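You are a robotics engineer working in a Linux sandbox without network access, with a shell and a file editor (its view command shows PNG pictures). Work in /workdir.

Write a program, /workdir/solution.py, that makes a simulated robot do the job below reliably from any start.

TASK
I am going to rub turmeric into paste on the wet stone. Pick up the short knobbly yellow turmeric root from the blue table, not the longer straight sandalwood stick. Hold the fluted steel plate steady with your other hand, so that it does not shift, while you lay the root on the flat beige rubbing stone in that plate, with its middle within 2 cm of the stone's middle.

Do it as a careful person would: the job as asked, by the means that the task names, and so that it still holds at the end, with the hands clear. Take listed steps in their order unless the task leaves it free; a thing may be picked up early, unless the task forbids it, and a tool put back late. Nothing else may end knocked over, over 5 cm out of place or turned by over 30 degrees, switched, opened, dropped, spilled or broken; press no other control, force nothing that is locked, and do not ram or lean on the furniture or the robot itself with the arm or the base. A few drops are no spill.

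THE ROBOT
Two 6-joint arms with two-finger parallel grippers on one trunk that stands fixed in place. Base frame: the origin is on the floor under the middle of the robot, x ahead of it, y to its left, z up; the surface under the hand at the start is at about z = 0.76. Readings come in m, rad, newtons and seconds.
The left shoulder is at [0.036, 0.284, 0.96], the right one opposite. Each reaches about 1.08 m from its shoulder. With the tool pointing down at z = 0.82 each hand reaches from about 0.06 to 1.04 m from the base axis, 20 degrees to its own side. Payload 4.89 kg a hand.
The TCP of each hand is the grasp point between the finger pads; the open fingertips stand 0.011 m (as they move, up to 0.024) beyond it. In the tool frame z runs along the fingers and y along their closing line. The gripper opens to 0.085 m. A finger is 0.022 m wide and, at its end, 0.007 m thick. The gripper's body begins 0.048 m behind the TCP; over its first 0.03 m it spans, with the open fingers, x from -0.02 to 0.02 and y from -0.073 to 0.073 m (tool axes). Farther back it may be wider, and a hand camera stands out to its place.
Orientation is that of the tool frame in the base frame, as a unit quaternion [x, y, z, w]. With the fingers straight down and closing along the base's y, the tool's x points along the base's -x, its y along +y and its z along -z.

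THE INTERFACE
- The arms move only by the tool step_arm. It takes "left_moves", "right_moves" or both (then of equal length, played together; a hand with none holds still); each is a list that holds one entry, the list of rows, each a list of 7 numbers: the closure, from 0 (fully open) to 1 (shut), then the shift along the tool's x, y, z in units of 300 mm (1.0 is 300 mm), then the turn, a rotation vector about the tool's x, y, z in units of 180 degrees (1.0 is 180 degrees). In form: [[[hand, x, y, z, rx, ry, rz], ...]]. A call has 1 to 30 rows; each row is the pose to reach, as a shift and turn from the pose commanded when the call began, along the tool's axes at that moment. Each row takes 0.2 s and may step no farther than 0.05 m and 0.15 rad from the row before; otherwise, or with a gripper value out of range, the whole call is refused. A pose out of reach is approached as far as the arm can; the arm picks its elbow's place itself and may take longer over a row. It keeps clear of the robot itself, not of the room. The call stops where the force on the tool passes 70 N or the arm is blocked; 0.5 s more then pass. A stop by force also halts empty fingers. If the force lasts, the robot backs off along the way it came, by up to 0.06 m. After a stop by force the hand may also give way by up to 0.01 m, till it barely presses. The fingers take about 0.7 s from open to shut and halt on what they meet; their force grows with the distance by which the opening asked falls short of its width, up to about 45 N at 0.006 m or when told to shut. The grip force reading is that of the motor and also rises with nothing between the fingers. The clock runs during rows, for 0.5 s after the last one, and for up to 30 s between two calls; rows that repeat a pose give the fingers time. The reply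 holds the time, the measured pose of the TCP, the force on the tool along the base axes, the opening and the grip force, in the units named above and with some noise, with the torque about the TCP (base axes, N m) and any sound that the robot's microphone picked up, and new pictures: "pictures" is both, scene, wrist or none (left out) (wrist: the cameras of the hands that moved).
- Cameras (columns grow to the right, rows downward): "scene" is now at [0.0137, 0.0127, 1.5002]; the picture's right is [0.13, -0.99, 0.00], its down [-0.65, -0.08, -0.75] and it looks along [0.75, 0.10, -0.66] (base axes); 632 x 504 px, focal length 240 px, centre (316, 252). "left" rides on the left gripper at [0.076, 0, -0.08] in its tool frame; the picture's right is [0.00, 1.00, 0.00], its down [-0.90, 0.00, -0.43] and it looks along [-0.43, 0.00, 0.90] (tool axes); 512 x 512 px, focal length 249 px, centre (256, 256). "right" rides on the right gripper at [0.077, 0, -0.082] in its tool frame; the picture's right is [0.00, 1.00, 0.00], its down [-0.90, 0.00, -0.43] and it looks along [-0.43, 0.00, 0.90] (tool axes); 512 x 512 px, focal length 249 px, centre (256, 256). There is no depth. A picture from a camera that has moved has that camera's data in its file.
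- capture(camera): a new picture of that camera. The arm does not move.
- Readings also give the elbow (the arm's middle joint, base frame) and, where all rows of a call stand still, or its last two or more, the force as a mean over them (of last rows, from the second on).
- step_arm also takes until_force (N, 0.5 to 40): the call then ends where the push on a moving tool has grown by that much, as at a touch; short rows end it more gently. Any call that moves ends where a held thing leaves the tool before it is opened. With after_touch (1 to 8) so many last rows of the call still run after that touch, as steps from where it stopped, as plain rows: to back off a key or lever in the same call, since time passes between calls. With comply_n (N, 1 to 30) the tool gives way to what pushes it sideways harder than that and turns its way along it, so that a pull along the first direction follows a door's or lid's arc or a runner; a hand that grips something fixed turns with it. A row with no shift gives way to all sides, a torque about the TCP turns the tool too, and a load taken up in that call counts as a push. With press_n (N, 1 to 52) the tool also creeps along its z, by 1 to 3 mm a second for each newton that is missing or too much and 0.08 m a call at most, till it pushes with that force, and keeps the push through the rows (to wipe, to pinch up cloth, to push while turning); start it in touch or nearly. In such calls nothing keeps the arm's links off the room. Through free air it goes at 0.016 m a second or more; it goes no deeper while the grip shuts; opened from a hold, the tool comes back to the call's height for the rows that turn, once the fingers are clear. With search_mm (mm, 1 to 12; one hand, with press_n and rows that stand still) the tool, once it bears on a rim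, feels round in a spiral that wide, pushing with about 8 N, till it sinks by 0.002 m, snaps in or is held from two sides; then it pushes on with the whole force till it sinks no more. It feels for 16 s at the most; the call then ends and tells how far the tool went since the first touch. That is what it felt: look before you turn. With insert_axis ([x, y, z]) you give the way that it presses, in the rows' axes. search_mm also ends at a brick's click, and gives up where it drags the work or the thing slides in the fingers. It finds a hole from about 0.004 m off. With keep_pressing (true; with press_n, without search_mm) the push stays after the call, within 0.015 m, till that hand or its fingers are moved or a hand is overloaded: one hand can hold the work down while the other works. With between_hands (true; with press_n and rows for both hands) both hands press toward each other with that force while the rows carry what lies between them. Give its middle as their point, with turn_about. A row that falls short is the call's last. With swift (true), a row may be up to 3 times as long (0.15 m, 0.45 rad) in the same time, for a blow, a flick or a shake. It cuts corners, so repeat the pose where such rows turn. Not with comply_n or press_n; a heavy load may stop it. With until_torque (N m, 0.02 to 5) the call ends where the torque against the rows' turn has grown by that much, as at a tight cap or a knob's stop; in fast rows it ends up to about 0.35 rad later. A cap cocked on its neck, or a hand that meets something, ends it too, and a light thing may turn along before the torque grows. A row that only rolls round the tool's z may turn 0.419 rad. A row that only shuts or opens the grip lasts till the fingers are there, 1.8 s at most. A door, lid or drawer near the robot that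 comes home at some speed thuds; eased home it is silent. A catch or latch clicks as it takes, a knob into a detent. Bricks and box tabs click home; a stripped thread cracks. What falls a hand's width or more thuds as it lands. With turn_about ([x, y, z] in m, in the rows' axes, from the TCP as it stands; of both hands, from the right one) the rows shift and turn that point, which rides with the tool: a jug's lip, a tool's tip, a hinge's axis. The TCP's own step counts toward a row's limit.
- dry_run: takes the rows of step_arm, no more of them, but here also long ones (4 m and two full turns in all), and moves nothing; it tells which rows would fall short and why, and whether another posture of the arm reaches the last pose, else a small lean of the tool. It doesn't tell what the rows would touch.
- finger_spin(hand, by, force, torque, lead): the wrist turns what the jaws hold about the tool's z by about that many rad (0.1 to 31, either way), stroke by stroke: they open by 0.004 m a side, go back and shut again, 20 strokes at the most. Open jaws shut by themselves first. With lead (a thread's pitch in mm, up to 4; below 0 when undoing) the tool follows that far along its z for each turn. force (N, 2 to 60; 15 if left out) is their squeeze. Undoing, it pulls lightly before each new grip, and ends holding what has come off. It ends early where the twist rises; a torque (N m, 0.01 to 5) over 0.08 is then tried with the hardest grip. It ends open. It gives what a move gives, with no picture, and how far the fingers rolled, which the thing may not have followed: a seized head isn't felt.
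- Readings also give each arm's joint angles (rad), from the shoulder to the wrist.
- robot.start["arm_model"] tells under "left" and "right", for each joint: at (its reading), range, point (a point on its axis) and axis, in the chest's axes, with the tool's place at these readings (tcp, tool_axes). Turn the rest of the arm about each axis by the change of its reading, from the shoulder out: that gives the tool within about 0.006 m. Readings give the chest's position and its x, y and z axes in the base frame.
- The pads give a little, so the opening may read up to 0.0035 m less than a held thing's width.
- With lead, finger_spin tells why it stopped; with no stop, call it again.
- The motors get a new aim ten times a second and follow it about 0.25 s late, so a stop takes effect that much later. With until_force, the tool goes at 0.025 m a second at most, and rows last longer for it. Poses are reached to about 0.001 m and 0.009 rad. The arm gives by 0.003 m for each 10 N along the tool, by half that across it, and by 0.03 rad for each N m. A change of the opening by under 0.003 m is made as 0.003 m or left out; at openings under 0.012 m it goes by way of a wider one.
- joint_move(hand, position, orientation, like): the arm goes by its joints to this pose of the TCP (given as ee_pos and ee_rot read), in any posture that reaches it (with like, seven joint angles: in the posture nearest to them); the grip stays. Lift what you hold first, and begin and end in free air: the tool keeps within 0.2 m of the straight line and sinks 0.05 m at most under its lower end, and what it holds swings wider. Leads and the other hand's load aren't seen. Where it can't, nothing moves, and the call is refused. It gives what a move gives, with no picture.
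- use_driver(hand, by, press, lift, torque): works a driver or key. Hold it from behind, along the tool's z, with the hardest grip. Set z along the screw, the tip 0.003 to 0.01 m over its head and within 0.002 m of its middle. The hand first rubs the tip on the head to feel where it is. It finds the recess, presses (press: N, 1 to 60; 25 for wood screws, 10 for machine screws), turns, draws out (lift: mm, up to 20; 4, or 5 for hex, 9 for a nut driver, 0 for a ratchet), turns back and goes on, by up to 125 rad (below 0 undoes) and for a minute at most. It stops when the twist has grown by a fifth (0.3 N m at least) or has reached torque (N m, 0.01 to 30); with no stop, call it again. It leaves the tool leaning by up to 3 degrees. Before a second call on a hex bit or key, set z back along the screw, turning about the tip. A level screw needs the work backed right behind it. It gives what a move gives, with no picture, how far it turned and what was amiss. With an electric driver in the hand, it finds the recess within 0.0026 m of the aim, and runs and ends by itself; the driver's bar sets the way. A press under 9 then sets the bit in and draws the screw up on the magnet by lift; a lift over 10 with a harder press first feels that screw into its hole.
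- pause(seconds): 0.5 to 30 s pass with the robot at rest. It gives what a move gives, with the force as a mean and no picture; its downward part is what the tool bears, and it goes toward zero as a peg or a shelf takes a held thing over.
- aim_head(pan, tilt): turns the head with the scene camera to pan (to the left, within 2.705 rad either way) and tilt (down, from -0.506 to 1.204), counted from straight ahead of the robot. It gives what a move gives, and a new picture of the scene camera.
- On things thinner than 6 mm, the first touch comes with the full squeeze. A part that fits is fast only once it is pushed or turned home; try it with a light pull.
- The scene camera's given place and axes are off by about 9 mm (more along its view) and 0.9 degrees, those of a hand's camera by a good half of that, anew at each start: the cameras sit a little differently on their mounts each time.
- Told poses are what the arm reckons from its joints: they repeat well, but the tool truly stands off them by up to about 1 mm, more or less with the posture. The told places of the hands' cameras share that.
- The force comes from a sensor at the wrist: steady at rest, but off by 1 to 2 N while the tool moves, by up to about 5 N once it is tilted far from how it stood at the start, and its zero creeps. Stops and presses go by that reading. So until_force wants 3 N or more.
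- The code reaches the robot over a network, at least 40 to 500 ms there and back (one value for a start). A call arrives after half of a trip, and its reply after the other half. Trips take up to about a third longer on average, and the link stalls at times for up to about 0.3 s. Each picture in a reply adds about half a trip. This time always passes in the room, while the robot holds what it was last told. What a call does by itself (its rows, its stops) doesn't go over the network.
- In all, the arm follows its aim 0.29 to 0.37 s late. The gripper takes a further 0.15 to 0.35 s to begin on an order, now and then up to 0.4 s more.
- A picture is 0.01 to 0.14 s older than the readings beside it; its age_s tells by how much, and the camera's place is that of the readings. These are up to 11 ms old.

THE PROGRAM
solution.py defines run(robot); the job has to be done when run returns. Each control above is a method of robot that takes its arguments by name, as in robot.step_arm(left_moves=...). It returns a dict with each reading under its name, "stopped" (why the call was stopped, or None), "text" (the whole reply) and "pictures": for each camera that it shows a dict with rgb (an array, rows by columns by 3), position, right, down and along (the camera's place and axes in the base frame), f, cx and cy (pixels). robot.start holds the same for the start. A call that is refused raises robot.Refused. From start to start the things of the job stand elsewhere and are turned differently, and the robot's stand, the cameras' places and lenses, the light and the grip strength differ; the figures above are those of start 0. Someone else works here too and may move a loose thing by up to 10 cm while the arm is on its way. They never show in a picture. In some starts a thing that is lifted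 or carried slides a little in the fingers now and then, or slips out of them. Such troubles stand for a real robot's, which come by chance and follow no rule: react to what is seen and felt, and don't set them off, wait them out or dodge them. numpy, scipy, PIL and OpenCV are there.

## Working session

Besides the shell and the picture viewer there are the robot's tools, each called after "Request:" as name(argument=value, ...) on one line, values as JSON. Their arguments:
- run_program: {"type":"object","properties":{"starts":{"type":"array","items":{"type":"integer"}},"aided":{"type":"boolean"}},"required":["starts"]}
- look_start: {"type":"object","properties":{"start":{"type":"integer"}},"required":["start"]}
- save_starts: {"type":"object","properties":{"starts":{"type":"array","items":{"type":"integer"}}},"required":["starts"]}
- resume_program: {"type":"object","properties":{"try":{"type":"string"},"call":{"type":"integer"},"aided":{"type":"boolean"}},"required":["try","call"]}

Start 0 reads:
time_s: 0.0
left_ee_pos: [0.5672, 0.1954, 1.0493]
left_ee_rot: [0.0, 1.0, 0.0, 0.0]
left_contact_force: [0.0, 0.0, 0.0]
left_wrist_torque: [0.0, 0.0, 0.0]
left_gripper_width: 0.0851
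left_finger_force: 0.1
left_joint angles: [0.173, 0.134, 0.0, 1.669, 1.803, 1.571, 0.173]
left_elbow: [0.115, 0.4028, 1.3809]
right_ee_pos: [0.607, -0.2081, 1.0462]
right_ee_rot: [0.001, 1.0, 0.0, 0.0]
right_contact_force: [0.0, 0.0, 0.0]
right_wrist_torque: [0.0, 0.0, 0.0]
right_gripper_width: 0.0851
right_finger_force: 0.0
right_joint angles: [0.14, 0.211, 0.0, 1.585, 1.796, 1.571, 0.14]
right_elbow: [0.1471, -0.4011, 1.3761]
chest position: [-0.0, -0.0, 0.9601]
chest axes: [[1.0, -0.0002, 0.0], [0.0002, 1.0, 0.0], [0.0, 0.0, 1.0]]
head pan, tilt: [0.127, 0.717]
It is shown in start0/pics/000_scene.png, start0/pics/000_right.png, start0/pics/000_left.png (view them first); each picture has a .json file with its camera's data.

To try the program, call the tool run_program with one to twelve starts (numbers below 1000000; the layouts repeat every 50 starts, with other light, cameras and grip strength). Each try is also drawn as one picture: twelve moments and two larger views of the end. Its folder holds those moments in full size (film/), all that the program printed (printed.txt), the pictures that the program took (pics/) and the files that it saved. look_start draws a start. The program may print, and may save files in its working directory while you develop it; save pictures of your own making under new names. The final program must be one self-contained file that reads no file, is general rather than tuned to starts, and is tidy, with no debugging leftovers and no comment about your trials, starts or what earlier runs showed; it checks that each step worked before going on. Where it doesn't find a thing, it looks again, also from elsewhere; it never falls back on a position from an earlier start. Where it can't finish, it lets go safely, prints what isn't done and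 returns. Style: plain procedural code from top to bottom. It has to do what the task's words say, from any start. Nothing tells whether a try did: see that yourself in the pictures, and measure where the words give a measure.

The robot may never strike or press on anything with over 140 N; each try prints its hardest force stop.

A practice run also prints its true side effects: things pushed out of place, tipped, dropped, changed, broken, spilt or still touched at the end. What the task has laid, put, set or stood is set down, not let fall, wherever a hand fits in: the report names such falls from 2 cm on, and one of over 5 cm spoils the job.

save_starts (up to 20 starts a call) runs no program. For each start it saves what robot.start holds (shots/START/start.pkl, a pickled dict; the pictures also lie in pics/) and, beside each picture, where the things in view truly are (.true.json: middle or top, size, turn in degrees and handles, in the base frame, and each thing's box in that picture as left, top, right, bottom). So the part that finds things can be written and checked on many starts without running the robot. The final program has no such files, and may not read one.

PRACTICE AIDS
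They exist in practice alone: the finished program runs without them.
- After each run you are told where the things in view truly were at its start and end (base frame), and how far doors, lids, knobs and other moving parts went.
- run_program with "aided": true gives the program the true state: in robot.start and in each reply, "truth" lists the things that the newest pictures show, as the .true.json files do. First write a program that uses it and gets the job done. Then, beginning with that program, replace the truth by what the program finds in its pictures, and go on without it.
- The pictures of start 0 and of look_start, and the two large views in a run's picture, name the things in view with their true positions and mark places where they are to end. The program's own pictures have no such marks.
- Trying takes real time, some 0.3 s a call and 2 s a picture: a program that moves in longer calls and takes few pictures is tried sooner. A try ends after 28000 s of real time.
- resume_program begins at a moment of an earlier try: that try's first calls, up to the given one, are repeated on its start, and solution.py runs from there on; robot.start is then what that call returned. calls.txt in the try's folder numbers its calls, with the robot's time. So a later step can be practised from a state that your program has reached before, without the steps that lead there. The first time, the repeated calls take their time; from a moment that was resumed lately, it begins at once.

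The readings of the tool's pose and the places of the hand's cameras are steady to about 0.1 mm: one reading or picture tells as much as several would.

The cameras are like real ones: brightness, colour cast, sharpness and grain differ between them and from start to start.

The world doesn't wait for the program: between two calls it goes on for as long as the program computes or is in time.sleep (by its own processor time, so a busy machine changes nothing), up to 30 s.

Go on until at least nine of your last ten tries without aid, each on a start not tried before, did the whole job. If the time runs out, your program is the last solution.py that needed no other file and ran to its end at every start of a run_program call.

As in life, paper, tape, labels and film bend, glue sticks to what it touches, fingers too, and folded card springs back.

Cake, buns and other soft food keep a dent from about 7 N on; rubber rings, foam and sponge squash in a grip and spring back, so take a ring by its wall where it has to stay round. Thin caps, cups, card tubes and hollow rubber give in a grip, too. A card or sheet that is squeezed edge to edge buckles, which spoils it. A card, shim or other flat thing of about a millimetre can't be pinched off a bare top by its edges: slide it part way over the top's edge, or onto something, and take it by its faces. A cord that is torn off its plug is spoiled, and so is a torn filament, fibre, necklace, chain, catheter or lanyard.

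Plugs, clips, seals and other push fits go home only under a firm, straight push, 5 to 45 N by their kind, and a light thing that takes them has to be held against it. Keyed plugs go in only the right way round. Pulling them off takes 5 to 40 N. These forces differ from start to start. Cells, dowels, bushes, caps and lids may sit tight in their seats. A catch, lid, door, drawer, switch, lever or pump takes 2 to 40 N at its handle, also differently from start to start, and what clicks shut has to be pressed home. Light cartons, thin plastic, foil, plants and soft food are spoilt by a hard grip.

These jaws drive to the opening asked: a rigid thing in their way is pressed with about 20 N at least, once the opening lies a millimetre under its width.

```bash
cd /workdir; ls -laR . | head -50; cat start0/pics/*.json; nproc; python3 -V; pip list 2>/dev/null
```

```text
.:
total 16
drwxr-xr-x  4 agent agent 4096 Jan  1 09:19 .
drwxr-xr-x 22 root  root  4096 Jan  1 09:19 ..
drwxr-xr-x  2 agent agent 4096 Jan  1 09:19 pics
drwxr-xr-x  3 agent agent 4096 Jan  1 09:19 start0

./pics:
total 8
drwxr-xr-x 2 agent agent 4096 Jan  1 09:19 .
drwxr-xr-x 4 agent agent 4096 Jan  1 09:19 ..

./start0:
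total 12
drwxr-xr-x 3 agent agent 4096 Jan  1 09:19 .
drwxr-xr-x 4 agent agent 4096 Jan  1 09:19 ..
drwxr-xr-x 2 agent agent 4096 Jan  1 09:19 pics

./start0/pics:
total 1144
drwxr-xr-x 2 agent agent   4096 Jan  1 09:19 .
drwxr-xr-x 3 agent agent   4096 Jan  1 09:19 ..
-rw-r--r-- 1 agent agent    191 Jan  1  1970 000_left.json
-rw-r--r-- 1 agent agent 306348 Jan  1  1970 000_left.png
-rw-r--r-- 1 agent agent    197 Jan  1  1970 000_right.json
-rw-r--r-- 1 agent agent 385788 Jan  1  1970 000_right.png
-rw-r--r-- 1 agent agent    197 Jan  1  1970 000_scene.json
-rw-r--r-- 1 agent agent 454450 Jan  1  1970 000_scene.png
{"position": [0.4913, 0.1949, 1.1275], "right": [-0.0004, 1.0, 0.0008], "down": [0.9025, 0.0, 0.4306], "along": [0.4306, 0.0009, -0.9025], "f": 248.8, "cx": 256.0, "cy": 256.0, "age_s": 0.03}{"position": [0.5306, -0.2074, 1.1268], "right": [-0.0001, 1.0, 0.0008], "down": [0.9025, -0.0002, 0.4309], "along": [0.4309, 0.0008, -0.9025], "f": 248.8, "cx": 256.0, "cy": 256.0, "age_s": 0.028}{"position": [0.0137, 0.0127, 1.5002], "right": [0.1267, -0.9919, 0.0], "down": [-0.6526, -0.0833, -0.7531], "along": [0.747, 0.0954, -0.6579], "f": 240.0, "cx": 316.0, "cy": 252.0, "age_s": 0.035}2
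Python 3.13.15
```

View /workdir/start0/pics/000_scene.png

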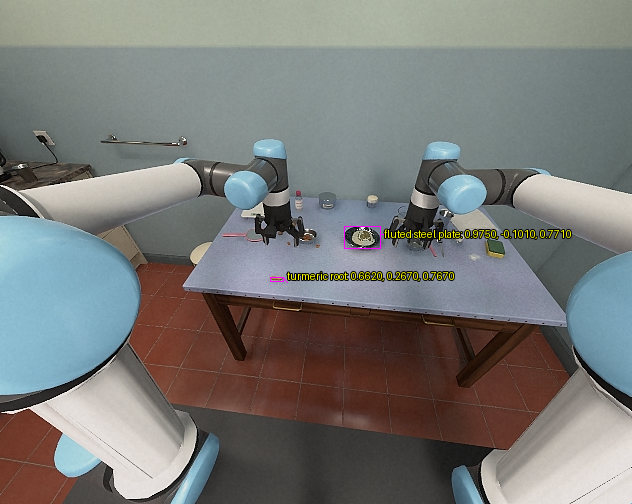

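View /workdir/start0/pics/000_right.png

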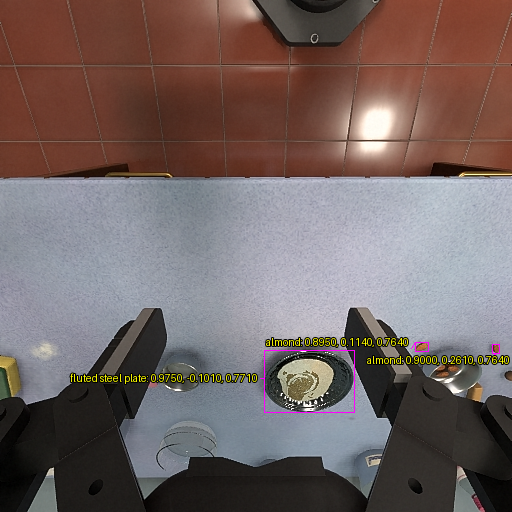

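View /workdir/start0/pics/000_left.png

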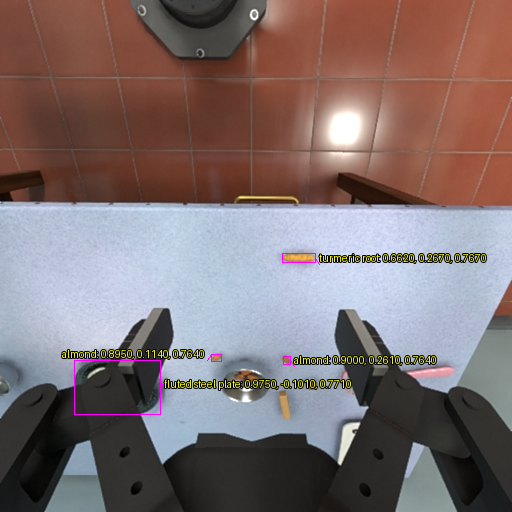

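Request:
save_starts(starts=[0,1,2,3,4,5,6,7,8,9,10,11,12,13,14,15,16,17,18,19])

```text
shots/0: start.pkl, pics/000_scene.true.json, pics/000_right.true.json, pics/000_left.true.json
shots/1: start.pkl, pics/000_scene.true.json, pics/000_right.true.json, pics/000_left.true.json
shots/2: start.pkl, pics/000_scene.true.json, pics/000_right.true.json, pics/000_left.true.json
shots/3: start.pkl, pics/000_scene.true.json, pics/000_right.true.json, pics/000_left.true.json
shots/4: start.pkl, pics/000_scene.true.json, pics/000_right.true.json, pics/000_left.true.json
shots/5: start.pkl, pics/000_scene.true.json, pics/000_right.true.json, pics/000_left.true.json
shots/6: start.pkl, pics/000_scene.true.json, pics/000_right.true.json, pics/000_left.true.json
shots/7: start.pkl, pics/000_scene.true.json, pics/000_right.true.json, pics/000_left.true.json
shots/8: start.pkl, pics/000_scene.true.json, pics/000_right.true.json, pics/000_left.true.json
shots/9: start.pkl, pics/000_scene.true.json, pics/000_right.true.json, pics/000_left.true.json
shots/10: start.pkl, pics/000_scene.true.json, pics/000_right.true.json, pics/000_left.true.json
shots/11: start.pkl, pics/000_scene.true.json, pics/000_right.true.json, pics/000_left.true.json
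shots/12: start.pkl, pics/000_scene.true.json, pics/000_right.true.json, pics/000_left.true.json
shots/13: start.pkl, pics/000_scene.true.json, pics/000_right.true.json, pics/000_left.true.json
shots/14: start.pkl, pics/000_scene.true.json, pics/000_right.true.json, pics/000_left.true.json
shots/15: start.pkl, pics/000_scene.true.json, pics/000_right.true.json, pics/000_left.true.json
shots/16: start.pkl, pics/000_scene.true.json, pics/000_right.true.json, pics/000_left.true.json
shots/17: start.pkl, pics/000_scene.true.json, pics/000_right.true.json, pics/000_left.true.json
shots/18: start.pkl, pics/000_scene.true.json, pics/000_right.true.json, pics/000_left.true.json
shots/19: start.pkl, pics/000_scene.true.json, pics/000_right.true.json, pics/000_left.true.json
```

Request:
look_start(start=1)

```text
time_s: 0.0
left_ee_pos: [0.5471, 0.2296, 0.9931]
left_ee_rot: [0.0, 1.0, 0.0, 0.0]
left_contact_force: [0.0, 0.0, 0.0]
left_wrist_torque: [0.0, 0.0, 0.0]
left_gripper_width: 0.0852
left_finger_force: 0.1
left_joint angles: [0.113, 0.099, 0.0, 1.857, 1.958, 1.571, 0.113]
left_elbow: [0.1011, 0.4081, 1.383]
right_ee_pos: [0.7347, -0.2919, 0.9732]
right_ee_rot: [0.0, 1.0, 0.0, -0.001]
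right_contact_force: [0.0, 0.0, 0.0]
right_wrist_torque: [0.0, 0.0, 0.0]
right_gripper_width: 0.0852
right_finger_force: 0.0
right_joint angles: [-0.009, 0.492, 0.0, 1.389, 1.88, 1.571, -0.009]
right_elbow: [0.2612, -0.4151, 1.3349]
chest position: [-0.0, -0.0001, 0.96]
chest axes: [[1.0, -0.0002, 0.0], [0.0002, 1.0, 0.0], [0.0, 0.0, 1.0]]
head pan, tilt: [0.038, 0.726]
pictures: runs/002_start1/pics/000_scene.png, runs/002_start1/pics/000_right.png, runs/002_start1/pics/000_left.png
```

```bash
cd /workdir; cat shots/0/pics/*.true.json; echo; ls shots/0/pics; python3 -c "
import pickle,pprint
s=pickle.load(open('shots/0/start.pkl','rb'))
for k,v in s.items():
    if k=='pictures':
        for c,p in v.items(): print(c,{a:(b if a!='rgb' else b.shape) for a,b in p.items()})
    else: print(k, v)
"; python3 -c "import cv2, scipy, numpy; print(cv2.__version__, scipy.__version__, numpy.__version__)"
```

```text
{"time_s": 0.0, "things": [{"name": "turmeric root", "centre": [0.662, 0.267, 0.767], "size": [0.054, 0.015, 0.013], "yaw": -90.0, "tilt": 0, "foot_top_z": [0.76, 0.773], "box": [282, 253, 315, 262]}, {"name": "fluted steel plate", "centre": [0.975, -0.101, 0.771], "size": [0.181, 0.181, 0.022], "yaw": -90.0, "tilt": 0, "foot_top_z": [0.76, 0.782], "box": [74, 360, 160, 414]}, {"name": "rubbing stone", "top": [0.968, -0.109, 0.775], "size": [0.08, 0.08], "yaw": -90.0}, {"name": "almond", "centre": [0.895, 0.114, 0.764], "size": [0.025, 0.014, 0.008], "yaw": -50.0, "tilt": 14, "foot_top_z": [0.758, 0.77], "box": [211, 354, 221, 361]}, {"name": "almond", "centre": [0.9, 0.261, 0.764], "size": [0.025, 0.013, 0.008], "yaw": 30.0, "tilt": 15, "foot_top_z": [0.758, 0.769], "box": [283, 356, 290, 364]}]}{"time_s": 0.0, "things": [{"name": "turmeric root", "centre": [0.662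, 0.267, 0.767], "size": [0.054, 0.015, 0.013], "yaw": -90.0, "tilt": 0, "foot_top_z": [0.76, 0.773]}, {"name": "fluted steel plate", "centre": [0.975, -0.101, 0.771], "size": [0.181, 0.181, 0.022], "yaw": -90.0, "tilt": 0, "foot_top_z": [0.76, 0.782], "box": [264, 350, 354, 412]}, {"name": "rubbing stone", "top": [0.968, -0.109, 0.775], "size": [0.08, 0.08], "yaw": -90.0}, {"name": "almond", "centre": [0.895, 0.114, 0.764], "size": [0.025, 0.014, 0.008], "yaw": -50.0, "tilt": 14, "foot_top_z": [0.758, 0.77], "box": [415, 342, 428, 351]}, {"name": "almond", "centre": [0.9, 0.261, 0.764], "size": [0.025, 0.013, 0.008], "yaw": 30.0, "tilt": 15, "foot_top_z": [0.758, 0.769], "box": [492, 344, 499, 353]}]}{"time_s": 0.0, "things": [{"name": "turmeric root", "centre": [0.662, 0.267, 0.767], "size": [0.054, 0.015, 0.013], "yaw": -90.0, "tilt": 0, "foot_top_z": [0.76, 0.773], "box": [270, 277, 283, 281]}, {"name": "fluted steel plate", "centre": [0.975, -0.101, 0.771], "size": [0.181, 0.181, 0.022], "yaw": -90.0, "tilt": 0, "foot_top_z": [0.76, 0.782], "box": [344, 226, 380, 248]}, {"name": "rubbing stone", "top": [0.968, -0.109, 0.775], "size": [0.08, 0.08], "yaw": -90.0}, {"name": "almond", "centre": [0.895, 0.114, 0.764], "size": [0.025, 0.014, 0.008], "yaw": -50.0, "tilt": 14, "foot_top_z": [0.758, 0.77]}, {"name": "almond", "centre": [0.9, 0.261, 0.764], "size": [0.025, 0.013, 0.008], "yaw": 30.0, "tilt": 15, "foot_top_z": [0.758, 0.769]}]}
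000_left.json
000_left.png
000_left.true.json
000_right.json
000_right.png
000_right.true.json
000_scene.json
000_scene.png
000_scene.true.json
stopped None
text time_s: 0.0
left_ee_pos: [0.5672, 0.1954, 1.0493]
left_ee_rot: [0.0, 1.0, 0.0, 0.0]
left_contact_force: [0.0, 0.0, 0.0]
left_wrist_torque: [0.0, 0.0, 0.0]
left_gripper_width: 0.0851
left_finger_force: 0.1
left_joint angles: [0.173, 0.134, 0.0, 1.669, 1.803, 1.571, 0.173]
left_elbow: [0.115, 0.4028, 1.3809]
right_ee_pos: [0.607, -0.2081, 1.0462]
right_ee_rot: [0.001, 1.0, 0.0, 0.0]
right_contact_force: [0.0, 0.0, 0.0]
right_wrist_torque: [0.0, 0.0, 0.0]
right_gripper_width: 0.0851
right_finger_force: 0.0
right_joint angles: [0.14, 0.211, 0.0, 1.585, 1.796, 1.571, 0.14]
right_elbow: [0.1471, -0.4011, 1.3761]
chest position: [-0.0, -0.0, 0.9601]
chest axes: [[1.0, -0.0002, 0.0], [0.0002, 1.0, 0.0], [0.0, 0.0, 1.0]]
head pan, tilt: [0.127, 0.717]
time_s 0.0
left_ee_pos [0.5672, 0.1954, 1.0493]
left_ee_rot [0.0, 1.0, 0.0, 0.0]
left_contact_force [0.0, 0.0, 0.0]
left_wrist_torque [0.0, 0.0, 0.0]
left_gripper_width 0.0851
left_finger_force 0.1
left_joint angles [0.173, 0.134, 0.0, 1.669, 1.803, 1.571, 0.173]
left_elbow [0.115, 0.4028, 1.3809]
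right_ee_pos [0.607, -0.2081, 1.0462]
right_ee_rot [0.001, 1.0, 0.0, 0.0]
right_contact_force [0.0, 0.0, 0.0]
right_wrist_torque [0.0, 0.0, 0.0]
right_gripper_width 0.0851
right_finger_force 0.0
right_joint angles [0.14, 0.211, 0.0, 1.585, 1.796, 1.571, 0.14]
right_elbow [0.1471, -0.4011, 1.3761]
chest position [-0.0, -0.0, 0.9601]
chest axes [[1.0, -0.0002, 0.0], [0.0002, 1.0, 0.0], [0.0, 0.0, 1.0]]
head pan, tilt [0.127, 0.717]
scene {'position': array([0.0137, 0.0127, 1.5002]), 'right': array([ 0.1267, -0.9919,  0.    ]), 'down': array([-0.6526, -0.0833, -0.7531]), 'along': array([ 0.747 ,  0.0954, -0.6579]), 'f': 240.0, 'cx': 316.0, 'cy': 252.0, 'age_s': 0.035, 'rgb': (504, 632, 3)}
right {'position': array([ 0.5306, -0.2074,  1.1268]), 'right': array([-1.e-04,  1.e+00,  8.e-04]), 'down': array([ 9.025e-01, -2.000e-04,  4.309e-01]), 'along': array([ 4.309e-01,  8.000e-04, -9.025e-01]), 'f': 248.8, 'cx': 256.0, 'cy': 256.0, 'age_s': 0.028, 'rgb': (512, 512, 3)}
left {'position': array([0.4913, 0.1949, 1.1275]), 'right': array([-4.e-04,  1.e+00,  8.e-04]), 'down': array([0.9025, 0.    , 0.4306]), 'along': array([ 4.306e-01,  9.000e-04, -9.025e-01]), 'f': 248.8, 'cx': 256.0, 'cy': 256.0, 'age_s': 0.03, 'rgb': (512, 512, 3)}
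arm_model {'left': {'at': [0.17279, 0.13352, 0.0, 1.66888, 1.80293, 1.57097, 0.17261], 'range': [[-2.96706, 2.96706], [-1.65806, 1.95477], [0.0, 0.0], [0.03491, 2.86234], [-1.15192, 4.76475], [-2.96706, 2.96706], [-3.05433, 3.05433]], 'point': [[0.06, 0.42, 0.0], [0.0363, 0.2841, 0.0], [0.0363, 0.2841, 0.0], [0.1145, 0.4034, 0.4212], [0.4904, 0.3378, 0.3312], [0.4686, 0.2127, 0.3312], [0.5671, 0.1955, 0.2312]], 'axis': [[0.0, 0.0, -1.0], [0.1719, 0.9851, 0.0], [0.0, 0.0, 0.0], [0.1719, 0.9851, 0.0], [-0.1719, -0.9851, 0.0], [0.9851, -0.1719, 0.0004], [-0.0004, -0.0001, 1.0]], 'slides': [False, False, False, False, False, False, False], 'tcp': [0.5672, 0.1955, 0.0892], 'tool_axes': [[-1.0, 0.0001, -0.0004], [0.0001, 1.0, 0.0001], [0.0004, 0.0001, -1.0]]}, 'right': {'at': [0.13945, 0.21066, 0.0, 1.58493, 1.79612, 1.57097, 0.14032], 'range': [[-2.96706, 2.96706], [-1.65806, 1.95477], [0.0, 0.0], [0.03491, 2.86234], [-1.15192, 4.76475], [-2.96706, 2.96706], [-3.05433, 3.05433]], 'point': [[0.06, -0.42, 0.0], [0.0408, -0.2833, 0.0], [0.0408, -0.2833, 0.0], [0.1471, -0.4007, 0.4156], [0.5255, -0.3476, 0.3282], [0.5078, -0.2218, 0.3282], [0.6069, -0.208, 0.2283]], 'axis': [[0.0, 0.0, 1.0], [-0.139, 0.9903, 0.0], [0.0, 0.0, 0.0], [-0.139, 0.9903, 0.0], [0.139, -0.9903, 0.0], [-0.9903, -0.139, -0.0005], [0.0005, -0.0001, -1.0]], 'slides': [False, False, False, False, False, False, False], 'tcp': [0.607, -0.208, 0.0862], 'tool_axes': [[-1.0, 0.0009, -0.0005], [0.0009, 1.0, -0.0001], [0.0005, -0.0001, -1.0]]}}
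4.12.0 1.16.1 2.3.5
```

View /workdir/runs/002_start1/pics/000_scene.png

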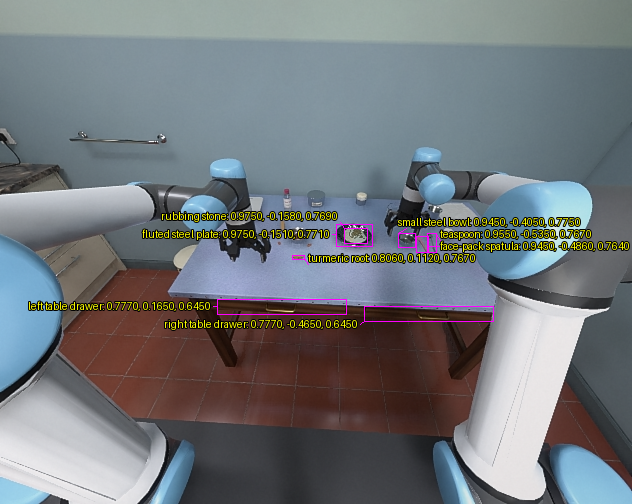

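```bash
cd /workdir; cat > summ.py <<'E'
import json,pickle,sys,glob,os
for s in sorted(int(x) for x in os.listdir('shots')):
    st=pickle.load(open(f'shots/{s}/start.pkl','rb'))
    th={}
    for c in ['scene','left','right']:
        for t in json.load(open(f'shots/{s}/pics/000_{c}.true.json'))['things']:
            th.setdefault(t['name']+('' if t['name']!='almond' else str(t['centre'])),t)
    print('==',s,'L',st['left_ee_pos'],'R',st['right_ee_pos'],st['head pan, tilt'],st['chest position'])
    for n,t in th.items():
        print('    ',t['name'],t.get('centre'),t.get('top'),t.get('size'),t.get('yaw'),t.get('tilt'),t.get('foot_top_z'))
E
python3 summ.py
```

```text
== 0 L [0.5672, 0.1954, 1.0493] R [0.607, -0.2081, 1.0462] [0.127, 0.717] [-0.0, -0.0, 0.9601]
     turmeric root [0.662, 0.267, 0.767] None [0.054, 0.015, 0.013] -90.0 0 [0.76, 0.773]
     fluted steel plate [0.975, -0.101, 0.771] None [0.181, 0.181, 0.022] -90.0 0 [0.76, 0.782]
     rubbing stone None [0.968, -0.109, 0.775] [0.08, 0.08] -90.0 None None
     almond [0.895, 0.114, 0.764] None [0.025, 0.014, 0.008] -50.0 14 [0.758, 0.77]
     almond [0.9, 0.261, 0.764] None [0.025, 0.013, 0.008] 30.0 15 [0.758, 0.769]
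== 1 L [0.5471, 0.2296, 0.9931] R [0.7347, -0.2919, 0.9732] [0.038, 0.726] [-0.0, -0.0001, 0.96]
     turmeric root [0.806, 0.112, 0.767] None [0.054, 0.015, 0.013] -90.0 0 [0.76, 0.773]
     fluted steel plate [0.975, -0.151, 0.771] None [0.181, 0.181, 0.022] -90.0 0 [0.76, 0.782]
     rubbing stone None [0.968, -0.159, 0.775] [0.08, 0.08] -90.0 None None
     small steel bowl [0.945, -0.405, 0.775] None [0.08, 0.08, 0.031] -90.0 0 [0.76, 0.791]
     face-pack spatula [0.945, -0.486, 0.764] None [0.126, 0.023, 0.008] 7.0 0 [0.76, 0.768]
     right table drawer [0.777, -0.465, 0.645] None None None None None
     teaspoon [0.955, -0.535, 0.767] None [0.14, 0.029, 0.014] -4.0 0 [0.76, 0.774]
     almond [0.9, 0.211, 0.764] None [0.025, 0.013, 0.008] 30.0 15 [0.758, 0.769]
     left table drawer [0.777, 0.165, 0.645] None None None None None
     almond [0.895, 0.064, 0.764] None [0.025, 0.014, 0.008] -50.0 14 [0.758, 0.77]
== 2 L [0.6625, 0.2131, 0.9869] R [0.5137, -0.224, 1.0148] [-0.033, 0.834] [-0.0001, 0.0, 0.96]
     turmeric root [0.678, 0.022, 0.767] None [0.054, 0.015, 0.013] -90.0 0 [0.76, 0.773]
     fluted steel plate [0.925, -0.101, 0.771] None [0.181, 0.181, 0.022] -90.0 0 [0.76, 0.782]
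     rubbing stone None [0.918, -0.109, 0.775] [0.08, 0.08] -90.0 None None
     almond [0.85, 0.261, 0.764] None [0.025, 0.013, 0.008] 30.0 15 [0.758, 0.769]
     almond [0.845, 0.114, 0.764] None [0.025, 0.014, 0.008] -50.0 14 [0.758, 0.77]
     almond [0.88, 0.178, 0.768] None [0.026, 0.013, 0.009] 105.0 17 [0.762, 0.774]
     wide steel bowl [0.895, 0.175, 0.776] None [0.1, 0.1, 0.032] -90.0 0 [0.76, 0.792]
     almond [0.898, 0.191, 0.768] None [0.024, 0.013, 0.008] 80.0 16 [0.762, 0.774]
     almond [0.895, 0.161, 0.768] None [0.023, 0.013, 0.008] -70.0 15 [0.762, 0.774]
     almond [0.915, 0.174, 0.768] None [0.025, 0.014, 0.008] -85.0 15 [0.762, 0.773]
     left table drawer [0.727, 0.215, 0.645] None None None None None
     nutmeg [0.92, 0.32, 0.769] None [0.026, 0.02, 0.017] -70.0 0 [0.76, 0.777]
     sandalwood stick [0.99, 0.265, 0.768] None [0.085, 0.019, 0.017] 10.0 0 [0.76, 0.777]
     hand mirror [0.89, 0.5, 0.766] None [0.235, 0.115, 0.012] -82.0 0 [0.76, 0.772]
== 3 L [0.6825, 0.2416, 1.0337] R [0.5455, -0.3095, 1.0398] [0.019, 0.684] [-0.0, -0.0001, 0.96]
     turmeric root [0.735, -0.06, 0.767] None [0.054, 0.015, 0.013] -90.0 0 [0.76, 0.773]
     fluted steel plate [0.975, -0.101, 0.771] None [0.181, 0.181, 0.022] -90.0 0 [0.76, 0.782]
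     rubbing stone None [0.968, -0.109, 0.775] [0.08, 0.08] -90.0 None None
     almond [0.9, 0.261, 0.764] None [0.025, 0.013, 0.008] 30.0 15 [0.758, 0.769]
     almond [0.895, 0.114, 0.764] None [0.025, 0.014, 0.008] -50.0 14 [0.758, 0.77]
     almond [0.93, 0.178, 0.768] None [0.026, 0.013, 0.009] 105.0 17 [0.762, 0.774]
     wide steel bowl [0.945, 0.175, 0.776] None [0.1, 0.1, 0.032] -90.0 0 [0.76, 0.792]
     almond [0.948, 0.191, 0.768] None [0.024, 0.013, 0.008] 80.0 16 [0.762, 0.774]
     almond [0.945, 0.161, 0.768] None [0.023, 0.013, 0.008] -70.0 15 [0.762, 0.774]
     almond [0.965, 0.174, 0.768] None [0.025, 0.014, 0.008] -85.0 15 [0.762, 0.773]
     nutmeg [0.97, 0.32, 0.769] None [0.026, 0.02, 0.017] -70.0 0 [0.76, 0.777]
     left table drawer [0.777, 0.215, 0.645] None None None None None
     hand mirror [0.94, 0.5, 0.766] None [0.235, 0.115, 0.012] -82.0 0 [0.76, 0.772]
     sandalwood stick [1.04, 0.265, 0.768] None [0.085, 0.019, 0.017] 10.0 0 [0.76, 0.777]
== 4 L [0.5399, 0.1509, 1.0578] R [0.5798, -0.3517, 1.032] [0.152, 0.606] [0.0, -0.0001, 0.9601]
     turmeric root [0.662, -0.153, 0.767] None [0.054, 0.015, 0.013] -90.0 0 [0.76, 0.773]
     fluted steel plate [1.025, -0.151, 0.771] None [0.181, 0.181, 0.022] -90.0 0 [0.76, 0.782]
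     rubbing stone None [1.018, -0.159, 0.775] [0.08, 0.08] -90.0 None None
== 5 L [0.5952, 0.2784, 1.0404] R [0.6246, -0.2024, 0.9801] [0.115, 0.611] [-0.0001, 0.0001, 0.9598]
     turmeric root [0.659, 0.222, 0.767] None [0.054, 0.015, 0.013] -90.0 0 [0.76, 0.773]
     fluted steel plate [1.025, -0.101, 0.771] None [0.181, 0.181, 0.022] -90.0 0 [0.76, 0.782]
     rubbing stone None [1.018, -0.109, 0.775] [0.08, 0.08] -90.0 None None
     right table drawer [0.827, -0.415, 0.645] None None None None None
     almond [0.95, 0.261, 0.764] None [0.025, 0.013, 0.008] 30.0 15 [0.758, 0.769]
== 6 L [0.6041, 0.2339, 0.9575] R [0.6845, -0.3482, 0.9722] [0.08, 0.578] [-0.0002, -0.0001, 0.9599]
     turmeric root [0.789, 0.268, 0.767] None [0.054, 0.015, 0.013] -90.0 0 [0.76, 0.773]
     fluted steel plate [0.975, -0.151, 0.771] None [0.181, 0.181, 0.022] -90.0 0 [0.76, 0.782]
     rubbing stone None [0.968, -0.159, 0.775] [0.08, 0.08] -90.0 None None
     small steel bowl [0.945, -0.405, 0.775] None [0.08, 0.08, 0.031] -90.0 0 [0.76, 0.791]
     almond [0.9, 0.211, 0.764] None [0.025, 0.013, 0.008] 30.0 15 [0.758, 0.769]
     face-pack spatula [0.945, -0.486, 0.764] None [0.126, 0.023, 0.008] 7.0 0 [0.76, 0.768]
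     right table drawer [0.777, -0.465, 0.645] None None None None None
     left table drawer [0.777, 0.165, 0.645] None None None None None
     almond [0.895, 0.064, 0.764] None [0.025, 0.014, 0.008] -50.0 14 [0.758, 0.77]
     wide steel bowl [0.945, 0.125, 0.776] None [0.1, 0.1, 0.032] -90.0 0 [0.76, 0.792]
     almond [0.948, 0.141, 0.768] None [0.024, 0.013, 0.008] 80.0 16 [0.762, 0.774]
     teaspoon [0.955, -0.535, 0.767] None [0.14, 0.029, 0.014] -4.0 0 [0.76, 0.774]
     almond [0.945, 0.111, 0.768] None [0.023, 0.013, 0.008] -70.0 15 [0.762, 0.774]
     nutmeg [0.97, 0.27, 0.769] None [0.026, 0.02, 0.017] -70.0 0 [0.76, 0.777]
     almond [0.965, 0.124, 0.768] None [0.025, 0.014, 0.008] -85.0 15 [0.762, 0.773]
== 7 L [0.672, 0.2073, 1.0457] R [0.6307, -0.3191, 0.958] [0.099, 0.876] [0.0, -0.0, 0.9598]
     turmeric root [0.728, -0.025, 0.767] None [0.054, 0.015, 0.013] -90.0 0 [0.76, 0.773]
     fluted steel plate [1.025, -0.051, 0.771] None [0.181, 0.181, 0.022] -90.0 0 [0.76, 0.782]
     rubbing stone None [1.018, -0.059, 0.775] [0.08, 0.08] -90.0 None None
     right table drawer [0.827, -0.365, 0.645] None None None None None
     almond [0.945, 0.164, 0.764] None [0.025, 0.014, 0.008] -50.0 14 [0.758, 0.77]
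     almond [0.95, 0.311, 0.764] None [0.025, 0.013, 0.008] 30.0 15 [0.758, 0.769]
     small steel bowl [0.995, -0.305, 0.775] None [0.08, 0.08, 0.031] -90.0 0 [0.76, 0.791]
     face-pack spatula [0.995, -0.386, 0.764] None [0.126, 0.023, 0.008] 7.0 0 [0.76, 0.768]
     almond [0.98, 0.228, 0.768] None [0.026, 0.013, 0.009] 105.0 17 [0.762, 0.774]
     wide steel bowl [0.995, 0.225, 0.776] None [0.1, 0.1, 0.032] -90.0 0 [0.76, 0.792]
     almond [0.995, 0.211, 0.768] None [0.023, 0.013, 0.008] -70.0 15 [0.762, 0.774]
     almond [0.998, 0.241, 0.768] None [0.024, 0.013, 0.008] 80.0 16 [0.762, 0.774]
     left table drawer [0.827, 0.265, 0.645] None None None None None
     almond [1.015, 0.224, 0.768] None [0.025, 0.014, 0.008] -85.0 15 [0.762, 0.773]
== 8 L [0.5692, 0.2426, 0.9623] R [0.6736, -0.2625, 0.9815] [-0.087, 0.595] [-0.0001, -0.0, 0.9599]
     turmeric root [0.672, 0.263, 0.767] None [0.054, 0.015, 0.013] -90.0 0 [0.76, 0.773]
     fluted steel plate [0.925, -0.101, 0.771] None [0.181, 0.181, 0.022] -90.0 0 [0.76, 0.782]
     rubbing stone None [0.918, -0.109, 0.775] [0.08, 0.08] -90.0 None None
     small steel bowl [0.895, -0.355, 0.775] None [0.08, 0.08, 0.031] -90.0 0 [0.76, 0.791]
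     almond [0.85, 0.261, 0.764] None [0.025, 0.013, 0.008] 30.0 15 [0.758, 0.769]
     face-pack spatula [0.895, -0.436, 0.764] None [0.126, 0.023, 0.008] 7.0 0 [0.76, 0.768]
     left table drawer [0.727, 0.215, 0.645] None None None None None
     almond [0.845, 0.114, 0.764] None [0.025, 0.014, 0.008] -50.0 14 [0.758, 0.77]
     almond [0.88, 0.178, 0.768] None [0.026, 0.013, 0.009] 105.0 17 [0.762, 0.774]
     right table drawer [0.727, -0.415, 0.645] None None None None None
     wide steel bowl [0.895, 0.175, 0.776] None [0.1, 0.1, 0.032] -90.0 0 [0.76, 0.792]
     almond [0.898, 0.191, 0.768] None [0.024, 0.013, 0.008] 80.0 16 [0.762, 0.774]
     almond [0.895, 0.161, 0.768] None [0.023, 0.013, 0.008] -70.0 15 [0.762, 0.774]
     teaspoon [0.905, -0.485, 0.767] None [0.14, 0.029, 0.014] -4.0 0 [0.76, 0.774]
     almond [0.915, 0.174, 0.768] None [0.025, 0.014, 0.008] -85.0 15 [0.762, 0.773]
== 9 L [0.6527, 0.1849, 1.0387] R [0.7299, -0.2934, 0.9782] [0.024, 0.559] [0.0, -0.0, 0.96]
     turmeric root [0.745, -0.006, 0.767] None [0.054, 0.015, 0.013] -90.0 0 [0.76, 0.773]
     fluted steel plate [0.975, -0.101, 0.771] None [0.181, 0.181, 0.022] -90.0 0 [0.76, 0.782]
     rubbing stone None [0.968, -0.109, 0.775] [0.08, 0.08] -90.0 None None
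     small steel bowl [0.945, -0.355, 0.775] None [0.08, 0.08, 0.031] -90.0 0 [0.76, 0.791]
     face-pack spatula [0.945, -0.436, 0.764] None [0.126, 0.023, 0.008] 7.0 0 [0.76, 0.768]
     right table drawer [0.777, -0.415, 0.645] None None None None None
     almond [0.895, 0.114, 0.764] None [0.025, 0.014, 0.008] -50.0 14 [0.758, 0.77]
     almond [0.9, 0.261, 0.764] None [0.025, 0.013, 0.008] 30.0 15 [0.758, 0.769]
     teaspoon [0.955, -0.485, 0.767] None [0.14, 0.029, 0.014] -4.0 0 [0.76, 0.774]
     almond [0.93, 0.178, 0.768] None [0.026, 0.013, 0.009] 105.0 17 [0.762, 0.774]
     wide steel bowl [0.945, 0.175, 0.776] None [0.1, 0.1, 0.032] -90.0 0 [0.76, 0.792]
     almond [0.945, 0.161, 0.768] None [0.023, 0.013, 0.008] -70.0 15 [0.762, 0.774]
     almond [0.948, 0.191, 0.768] None [0.024, 0.013, 0.008] 80.0 16 [0.762, 0.774]
     left table drawer [0.777, 0.215, 0.645] None None None None None
     almond [0.965, 0.174, 0.768] None [0.025, 0.014, 0.008] -85.0 15 [0.762, 0.773]
== 10 L [0.719, 0.255, 0.9737] R [0.6287, -0.1991, 1.0246] [0.136, 0.609] [-0.0, -0.0, 0.9599]
     turmeric root [0.666, 0.131, 0.767] None [0.054, 0.015, 0.013] -90.0 0 [0.76, 0.773]
     fluted steel plate [0.975, -0.051, 0.771] None [0.181, 0.181, 0.022] -90.0 0 [0.76, 0.782]
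     rubbing stone None [0.968, -0.059, 0.775] [0.08, 0.08] -90.0 None None
     almond [0.9, 0.311, 0.764] None [0.025, 0.013, 0.008] 30.0 15 [0.758, 0.769]
     almond [0.895, 0.164, 0.764] None [0.025, 0.014, 0.008] -50.0 14 [0.758, 0.77]
     almond [0.93, 0.228, 0.768] None [0.026, 0.013, 0.009] 105.0 17 [0.762, 0.774]
     wide steel bowl [0.945, 0.225, 0.776] None [0.1, 0.1, 0.032] -90.0 0 [0.76, 0.792]
     almond [0.948, 0.241, 0.768] None [0.024, 0.013, 0.008] 80.0 16 [0.762, 0.774]
     almond [0.945, 0.211, 0.768] None [0.023, 0.013, 0.008] -70.0 15 [0.762, 0.774]
     almond [0.965, 0.224, 0.768] None [0.025, 0.014, 0.008] -85.0 15 [0.762, 0.773]
     left table drawer [0.777, 0.265, 0.645] None None None None None
     nutmeg [0.97, 0.37, 0.769] None [0.026, 0.02, 0.017] -70.0 0 [0.76, 0.777]
     sandalwood stick [1.04, 0.315, 0.768] None [0.085, 0.019, 0.017] 10.0 0 [0.76, 0.777]
     hand mirror [0.94, 0.55, 0.766] None [0.235, 0.115, 0.012] -82.0 0 [0.76, 0.772]
     small steel bowl [0.945, -0.305, 0.775] None [0.08, 0.08, 0.031] -90.0 0 [0.76, 0.791]
     right table drawer [0.777, -0.365, 0.645] None None None None None
== 11 L [0.5142, 0.2237, 0.9947] R [0.7048, -0.2729, 0.9831] [0.18, 0.897] [-0.0001, -0.0001, 0.9599]
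     turmeric root [0.739, 0.318, 0.767] None [0.054, 0.015, 0.013] -90.0 0 [0.76, 0.773]
     fluted steel plate [0.975, -0.101, 0.771] None [0.181, 0.181, 0.022] -90.0 0 [0.76, 0.782]
     rubbing stone None [0.968, -0.109, 0.775] [0.08, 0.08] -90.0 None None
     small steel bowl [0.945, -0.355, 0.775] None [0.08, 0.08, 0.031] -90.0 0 [0.76, 0.791]
     face-pack spatula [0.945, -0.436, 0.764] None [0.126, 0.023, 0.008] 7.0 0 [0.76, 0.768]
     right table drawer [0.777, -0.415, 0.645] None None None None None
     teaspoon [0.955, -0.485, 0.767] None [0.14, 0.029, 0.014] -4.0 0 [0.76, 0.774]
     left table drawer [0.777, 0.215, 0.645] None None None None None
== 12 L [0.5271, 0.1882, 1.0621] R [0.585, -0.3333, 1.01] [0.082, 0.791] [0.0001, 0.0, 0.9599]
     turmeric root [0.702, -0.104, 0.767] None [0.054, 0.015, 0.013] -90.0 0 [0.76, 0.773]
     fluted steel plate [0.975, -0.101, 0.771] None [0.181, 0.181, 0.022] -90.0 0 [0.76, 0.782]
     rubbing stone None [0.968, -0.109, 0.775] [0.08, 0.08] -90.0 None None
     right table drawer [0.777, -0.415, 0.645] None None None None None
     small steel bowl [0.945, -0.355, 0.775] None [0.08, 0.08, 0.031] -90.0 0 [0.76, 0.791]
     face-pack spatula [0.945, -0.436, 0.764] None [0.126, 0.023, 0.008] 7.0 0 [0.76, 0.768]
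== 13 L [0.5328, 0.1743, 1.0464] R [0.5161, -0.2196, 1.0106] [-0.033, 0.724] [0.0002, 0.0001, 0.96]
     turmeric root [0.637, 0.102, 0.767] None [0.054, 0.015, 0.013] -90.0 0 [0.76, 0.773]
     fluted steel plate [0.925, -0.151, 0.771] None [0.181, 0.181, 0.022] -90.0 0 [0.76, 0.782]
     rubbing stone None [0.918, -0.159, 0.775] [0.08, 0.08] -90.0 None None
     almond [0.85, 0.211, 0.764] None [0.025, 0.013, 0.008] 30.0 15 [0.758, 0.769]
     almond [0.845, 0.064, 0.764] None [0.025, 0.014, 0.008] -50.0 14 [0.758, 0.77]
     left table drawer [0.727, 0.165, 0.645] None None None None None
     almond [0.88, 0.128, 0.768] None [0.026, 0.013, 0.009] 105.0 17 [0.762, 0.774]
== 14 L [0.5326, 0.1737, 0.9929] R [0.5346, -0.1714, 0.9593] [-0.199, 0.712] [-0.0001, -0.0001, 0.9598]
     turmeric root [0.759, 0.22, 0.767] None [0.054, 0.015, 0.013] -90.0 0 [0.76, 0.773]
     fluted steel plate [0.975, -0.101, 0.771] None [0.181, 0.181, 0.022] -90.0 0 [0.76, 0.782]
     rubbing stone None [0.968, -0.109, 0.775] [0.08, 0.08] -90.0 None None
     left table drawer [0.777, 0.215, 0.645] None None None None None
     almond [0.895, 0.114, 0.764] None [0.025, 0.014, 0.008] -50.0 14 [0.758, 0.77]
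     almond [0.9, 0.261, 0.764] None [0.025, 0.013, 0.008] 30.0 15 [0.758, 0.769]
== 15 L [0.5156, 0.2194, 1.0648] R [0.5343, -0.1696, 1.0302] [-0.124, 0.667] [-0.0, -0.0001, 0.9599]
     turmeric root [0.68, 0.249, 0.767] None [0.054, 0.015, 0.013] -90.0 0 [0.76, 0.773]
     fluted steel plate [0.925, -0.101, 0.771] None [0.181, 0.181, 0.022] -90.0 0 [0.76, 0.782]
     rubbing stone None [0.918, -0.109, 0.775] [0.08, 0.08] -90.0 None None
== 16 L [0.5172, 0.216, 1.0511] R [0.6274, -0.188, 1.0178] [0.176, 0.897] [0.0001, 0.0001, 0.96]
     turmeric root [0.729, 0.298, 0.767] None [0.054, 0.015, 0.013] -90.0 0 [0.76, 0.773]
     fluted steel plate [0.925, -0.101, 0.771] None [0.181, 0.181, 0.022] -90.0 0 [0.76, 0.782]
     rubbing stone None [0.918, -0.109, 0.775] [0.08, 0.08] -90.0 None None
     small steel bowl [0.895, -0.355, 0.775] None [0.08, 0.08, 0.031] -90.0 0 [0.76, 0.791]
     almond [0.85, 0.261, 0.764] None [0.025, 0.013, 0.008] 30.0 15 [0.758, 0.769]
     face-pack spatula [0.895, -0.436, 0.764] None [0.126, 0.023, 0.008] 7.0 0 [0.76, 0.768]
     almond [0.845, 0.114, 0.764] None [0.025, 0.014, 0.008] -50.0 14 [0.758, 0.77]
     right table drawer [0.727, -0.415, 0.645] None None None None None
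== 17 L [0.5832, 0.2003, 1.0516] R [0.6787, -0.3644, 0.9749] [0.115, 0.735] [0.0001, -0.0, 0.96]
     turmeric root [0.659, 0.098, 0.767] None [0.054, 0.015, 0.013] -90.0 0 [0.76, 0.773]
     fluted steel plate [0.925, -0.101, 0.771] None [0.181, 0.181, 0.022] -90.0 0 [0.76, 0.782]
     rubbing stone None [0.918, -0.109, 0.775] [0.08, 0.08] -90.0 None None
     small steel bowl [0.895, -0.355, 0.775] None [0.08, 0.08, 0.031] -90.0 0 [0.76, 0.791]
     face-pack spatula [0.895, -0.436, 0.764] None [0.126, 0.023, 0.008] 7.0 0 [0.76, 0.768]
     right table drawer [0.727, -0.415, 0.645] None None None None None
     teaspoon [0.905, -0.485, 0.767] None [0.14, 0.029, 0.014] -4.0 0 [0.76, 0.774]
     almond [0.85, 0.261, 0.764] None [0.025, 0.013, 0.008] 30.0 15 [0.758, 0.769]
     almond [0.845, 0.114, 0.764] None [0.025, 0.014, 0.008] -50.0 14 [0.758, 0.77]
     almond [0.88, 0.178, 0.768] None [0.026, 0.013, 0.009] 105.0 17 [0.762, 0.774]
     wide steel bowl [0.895, 0.175, 0.776] None [0.1, 0.1, 0.032] -90.0 0 [0.76, 0.792]
     almond [0.895, 0.161, 0.768] None [0.023, 0.013, 0.008] -70.0 15 [0.762, 0.774]
     almond [0.898, 0.191, 0.768] None [0.024, 0.013, 0.008] 80.0 16 [0.762, 0.774]
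     left table drawer [0.727, 0.215, 0.645] None None None None None
     almond [0.915, 0.174, 0.768] None [0.025, 0.014, 0.008] -85.0 15 [0.762, 0.773]
== 18 L [0.5416, 0.1443, 1.0545] R [0.6144, -0.2554, 1.0079] [0.161, 0.808] [-0.0002, -0.0002, 0.9599]
     turmeric root [0.694, 0.146, 0.767] None [0.054, 0.015, 0.013] -90.0 0 [0.76, 0.773]
     fluted steel plate [1.025, -0.151, 0.771] None [0.181, 0.181, 0.022] -90.0 0 [0.76, 0.782]
     rubbing stone None [1.018, -0.159, 0.775] [0.08, 0.08] -90.0 None None
== 19 L [0.5466, 0.1241, 0.9973] R [0.6796, -0.3528, 0.9613] [-0.18, 0.497] [0.0001, -0.0, 0.96]
     turmeric root [0.788, -0.139, 0.767] None [0.054, 0.015, 0.013] -90.0 0 [0.76, 0.773]
     fluted steel plate [0.925, -0.151, 0.771] None [0.181, 0.181, 0.022] -90.0 0 [0.76, 0.782]
     rubbing stone None [0.918, -0.159, 0.775] [0.08, 0.08] -90.0 None None
     small steel bowl [0.895, -0.405, 0.775] None [0.08, 0.08, 0.031] -90.0 0 [0.76, 0.791]
     face-pack spatula [0.895, -0.486, 0.764] None [0.126, 0.023, 0.008] 7.0 0 [0.76, 0.768]
     right table drawer [0.727, -0.465, 0.645] None None None None None
     almond [0.845, 0.064, 0.764] None [0.025, 0.014, 0.008] -50.0 14 [0.758, 0.77]
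     almond [0.85, 0.211, 0.764] None [0.025, 0.013, 0.008] 30.0 15 [0.758, 0.769]
     left table drawer [0.727, 0.165, 0.645] None None None None None
     almond [0.88, 0.128, 0.768] None [0.026, 0.013, 0.009] 105.0 17 [0.762, 0.774]
     lid [0.95, -0.62, 0.8] None [0.044, 0.044, 0.012] -90.0 0 [0.794, 0.806]
     wide steel bowl [0.895, 0.125, 0.776] None [0.1, 0.1, 0.032] -90.0 0 [0.76, 0.792]
     almond [0.895, 0.111, 0.768] None [0.023, 0.013, 0.008] -70.0 15 [0.762, 0.774]
     almond [0.898, 0.141, 0.768] None [0.024, 0.013, 0.008] 80.0 16 [0.762, 0.774]
     little glass jar [0.95, -0.62, 0.781] None [0.052, 0.052, 0.043] -90.0 0 [0.76, 0.803]
```

```bash
cd /workdir; mkdir -p viz; python3 -c "
import cv2,numpy as np
ims=[]
for s in range(12):
    im=cv2.imread(f'shots/{s}/pics/000_scene.png')
    h,w=im.shape[:2]
    c=im[150:370,130:570]
    c=cv2.resize(c,None,fx=1.5,fy=1.5,interpolation=cv2.INTER_CUBIC)
    cv2.putText(c,str(s),(5,20),0,0.8,(0,0,255),2)
    ims.append(c)
cv2.imwrite('viz/a.png',np.vstack([np.hstack(ims[i:i+3]) for i in range(0,12,3)]))
"
```

```text
(no output)
```

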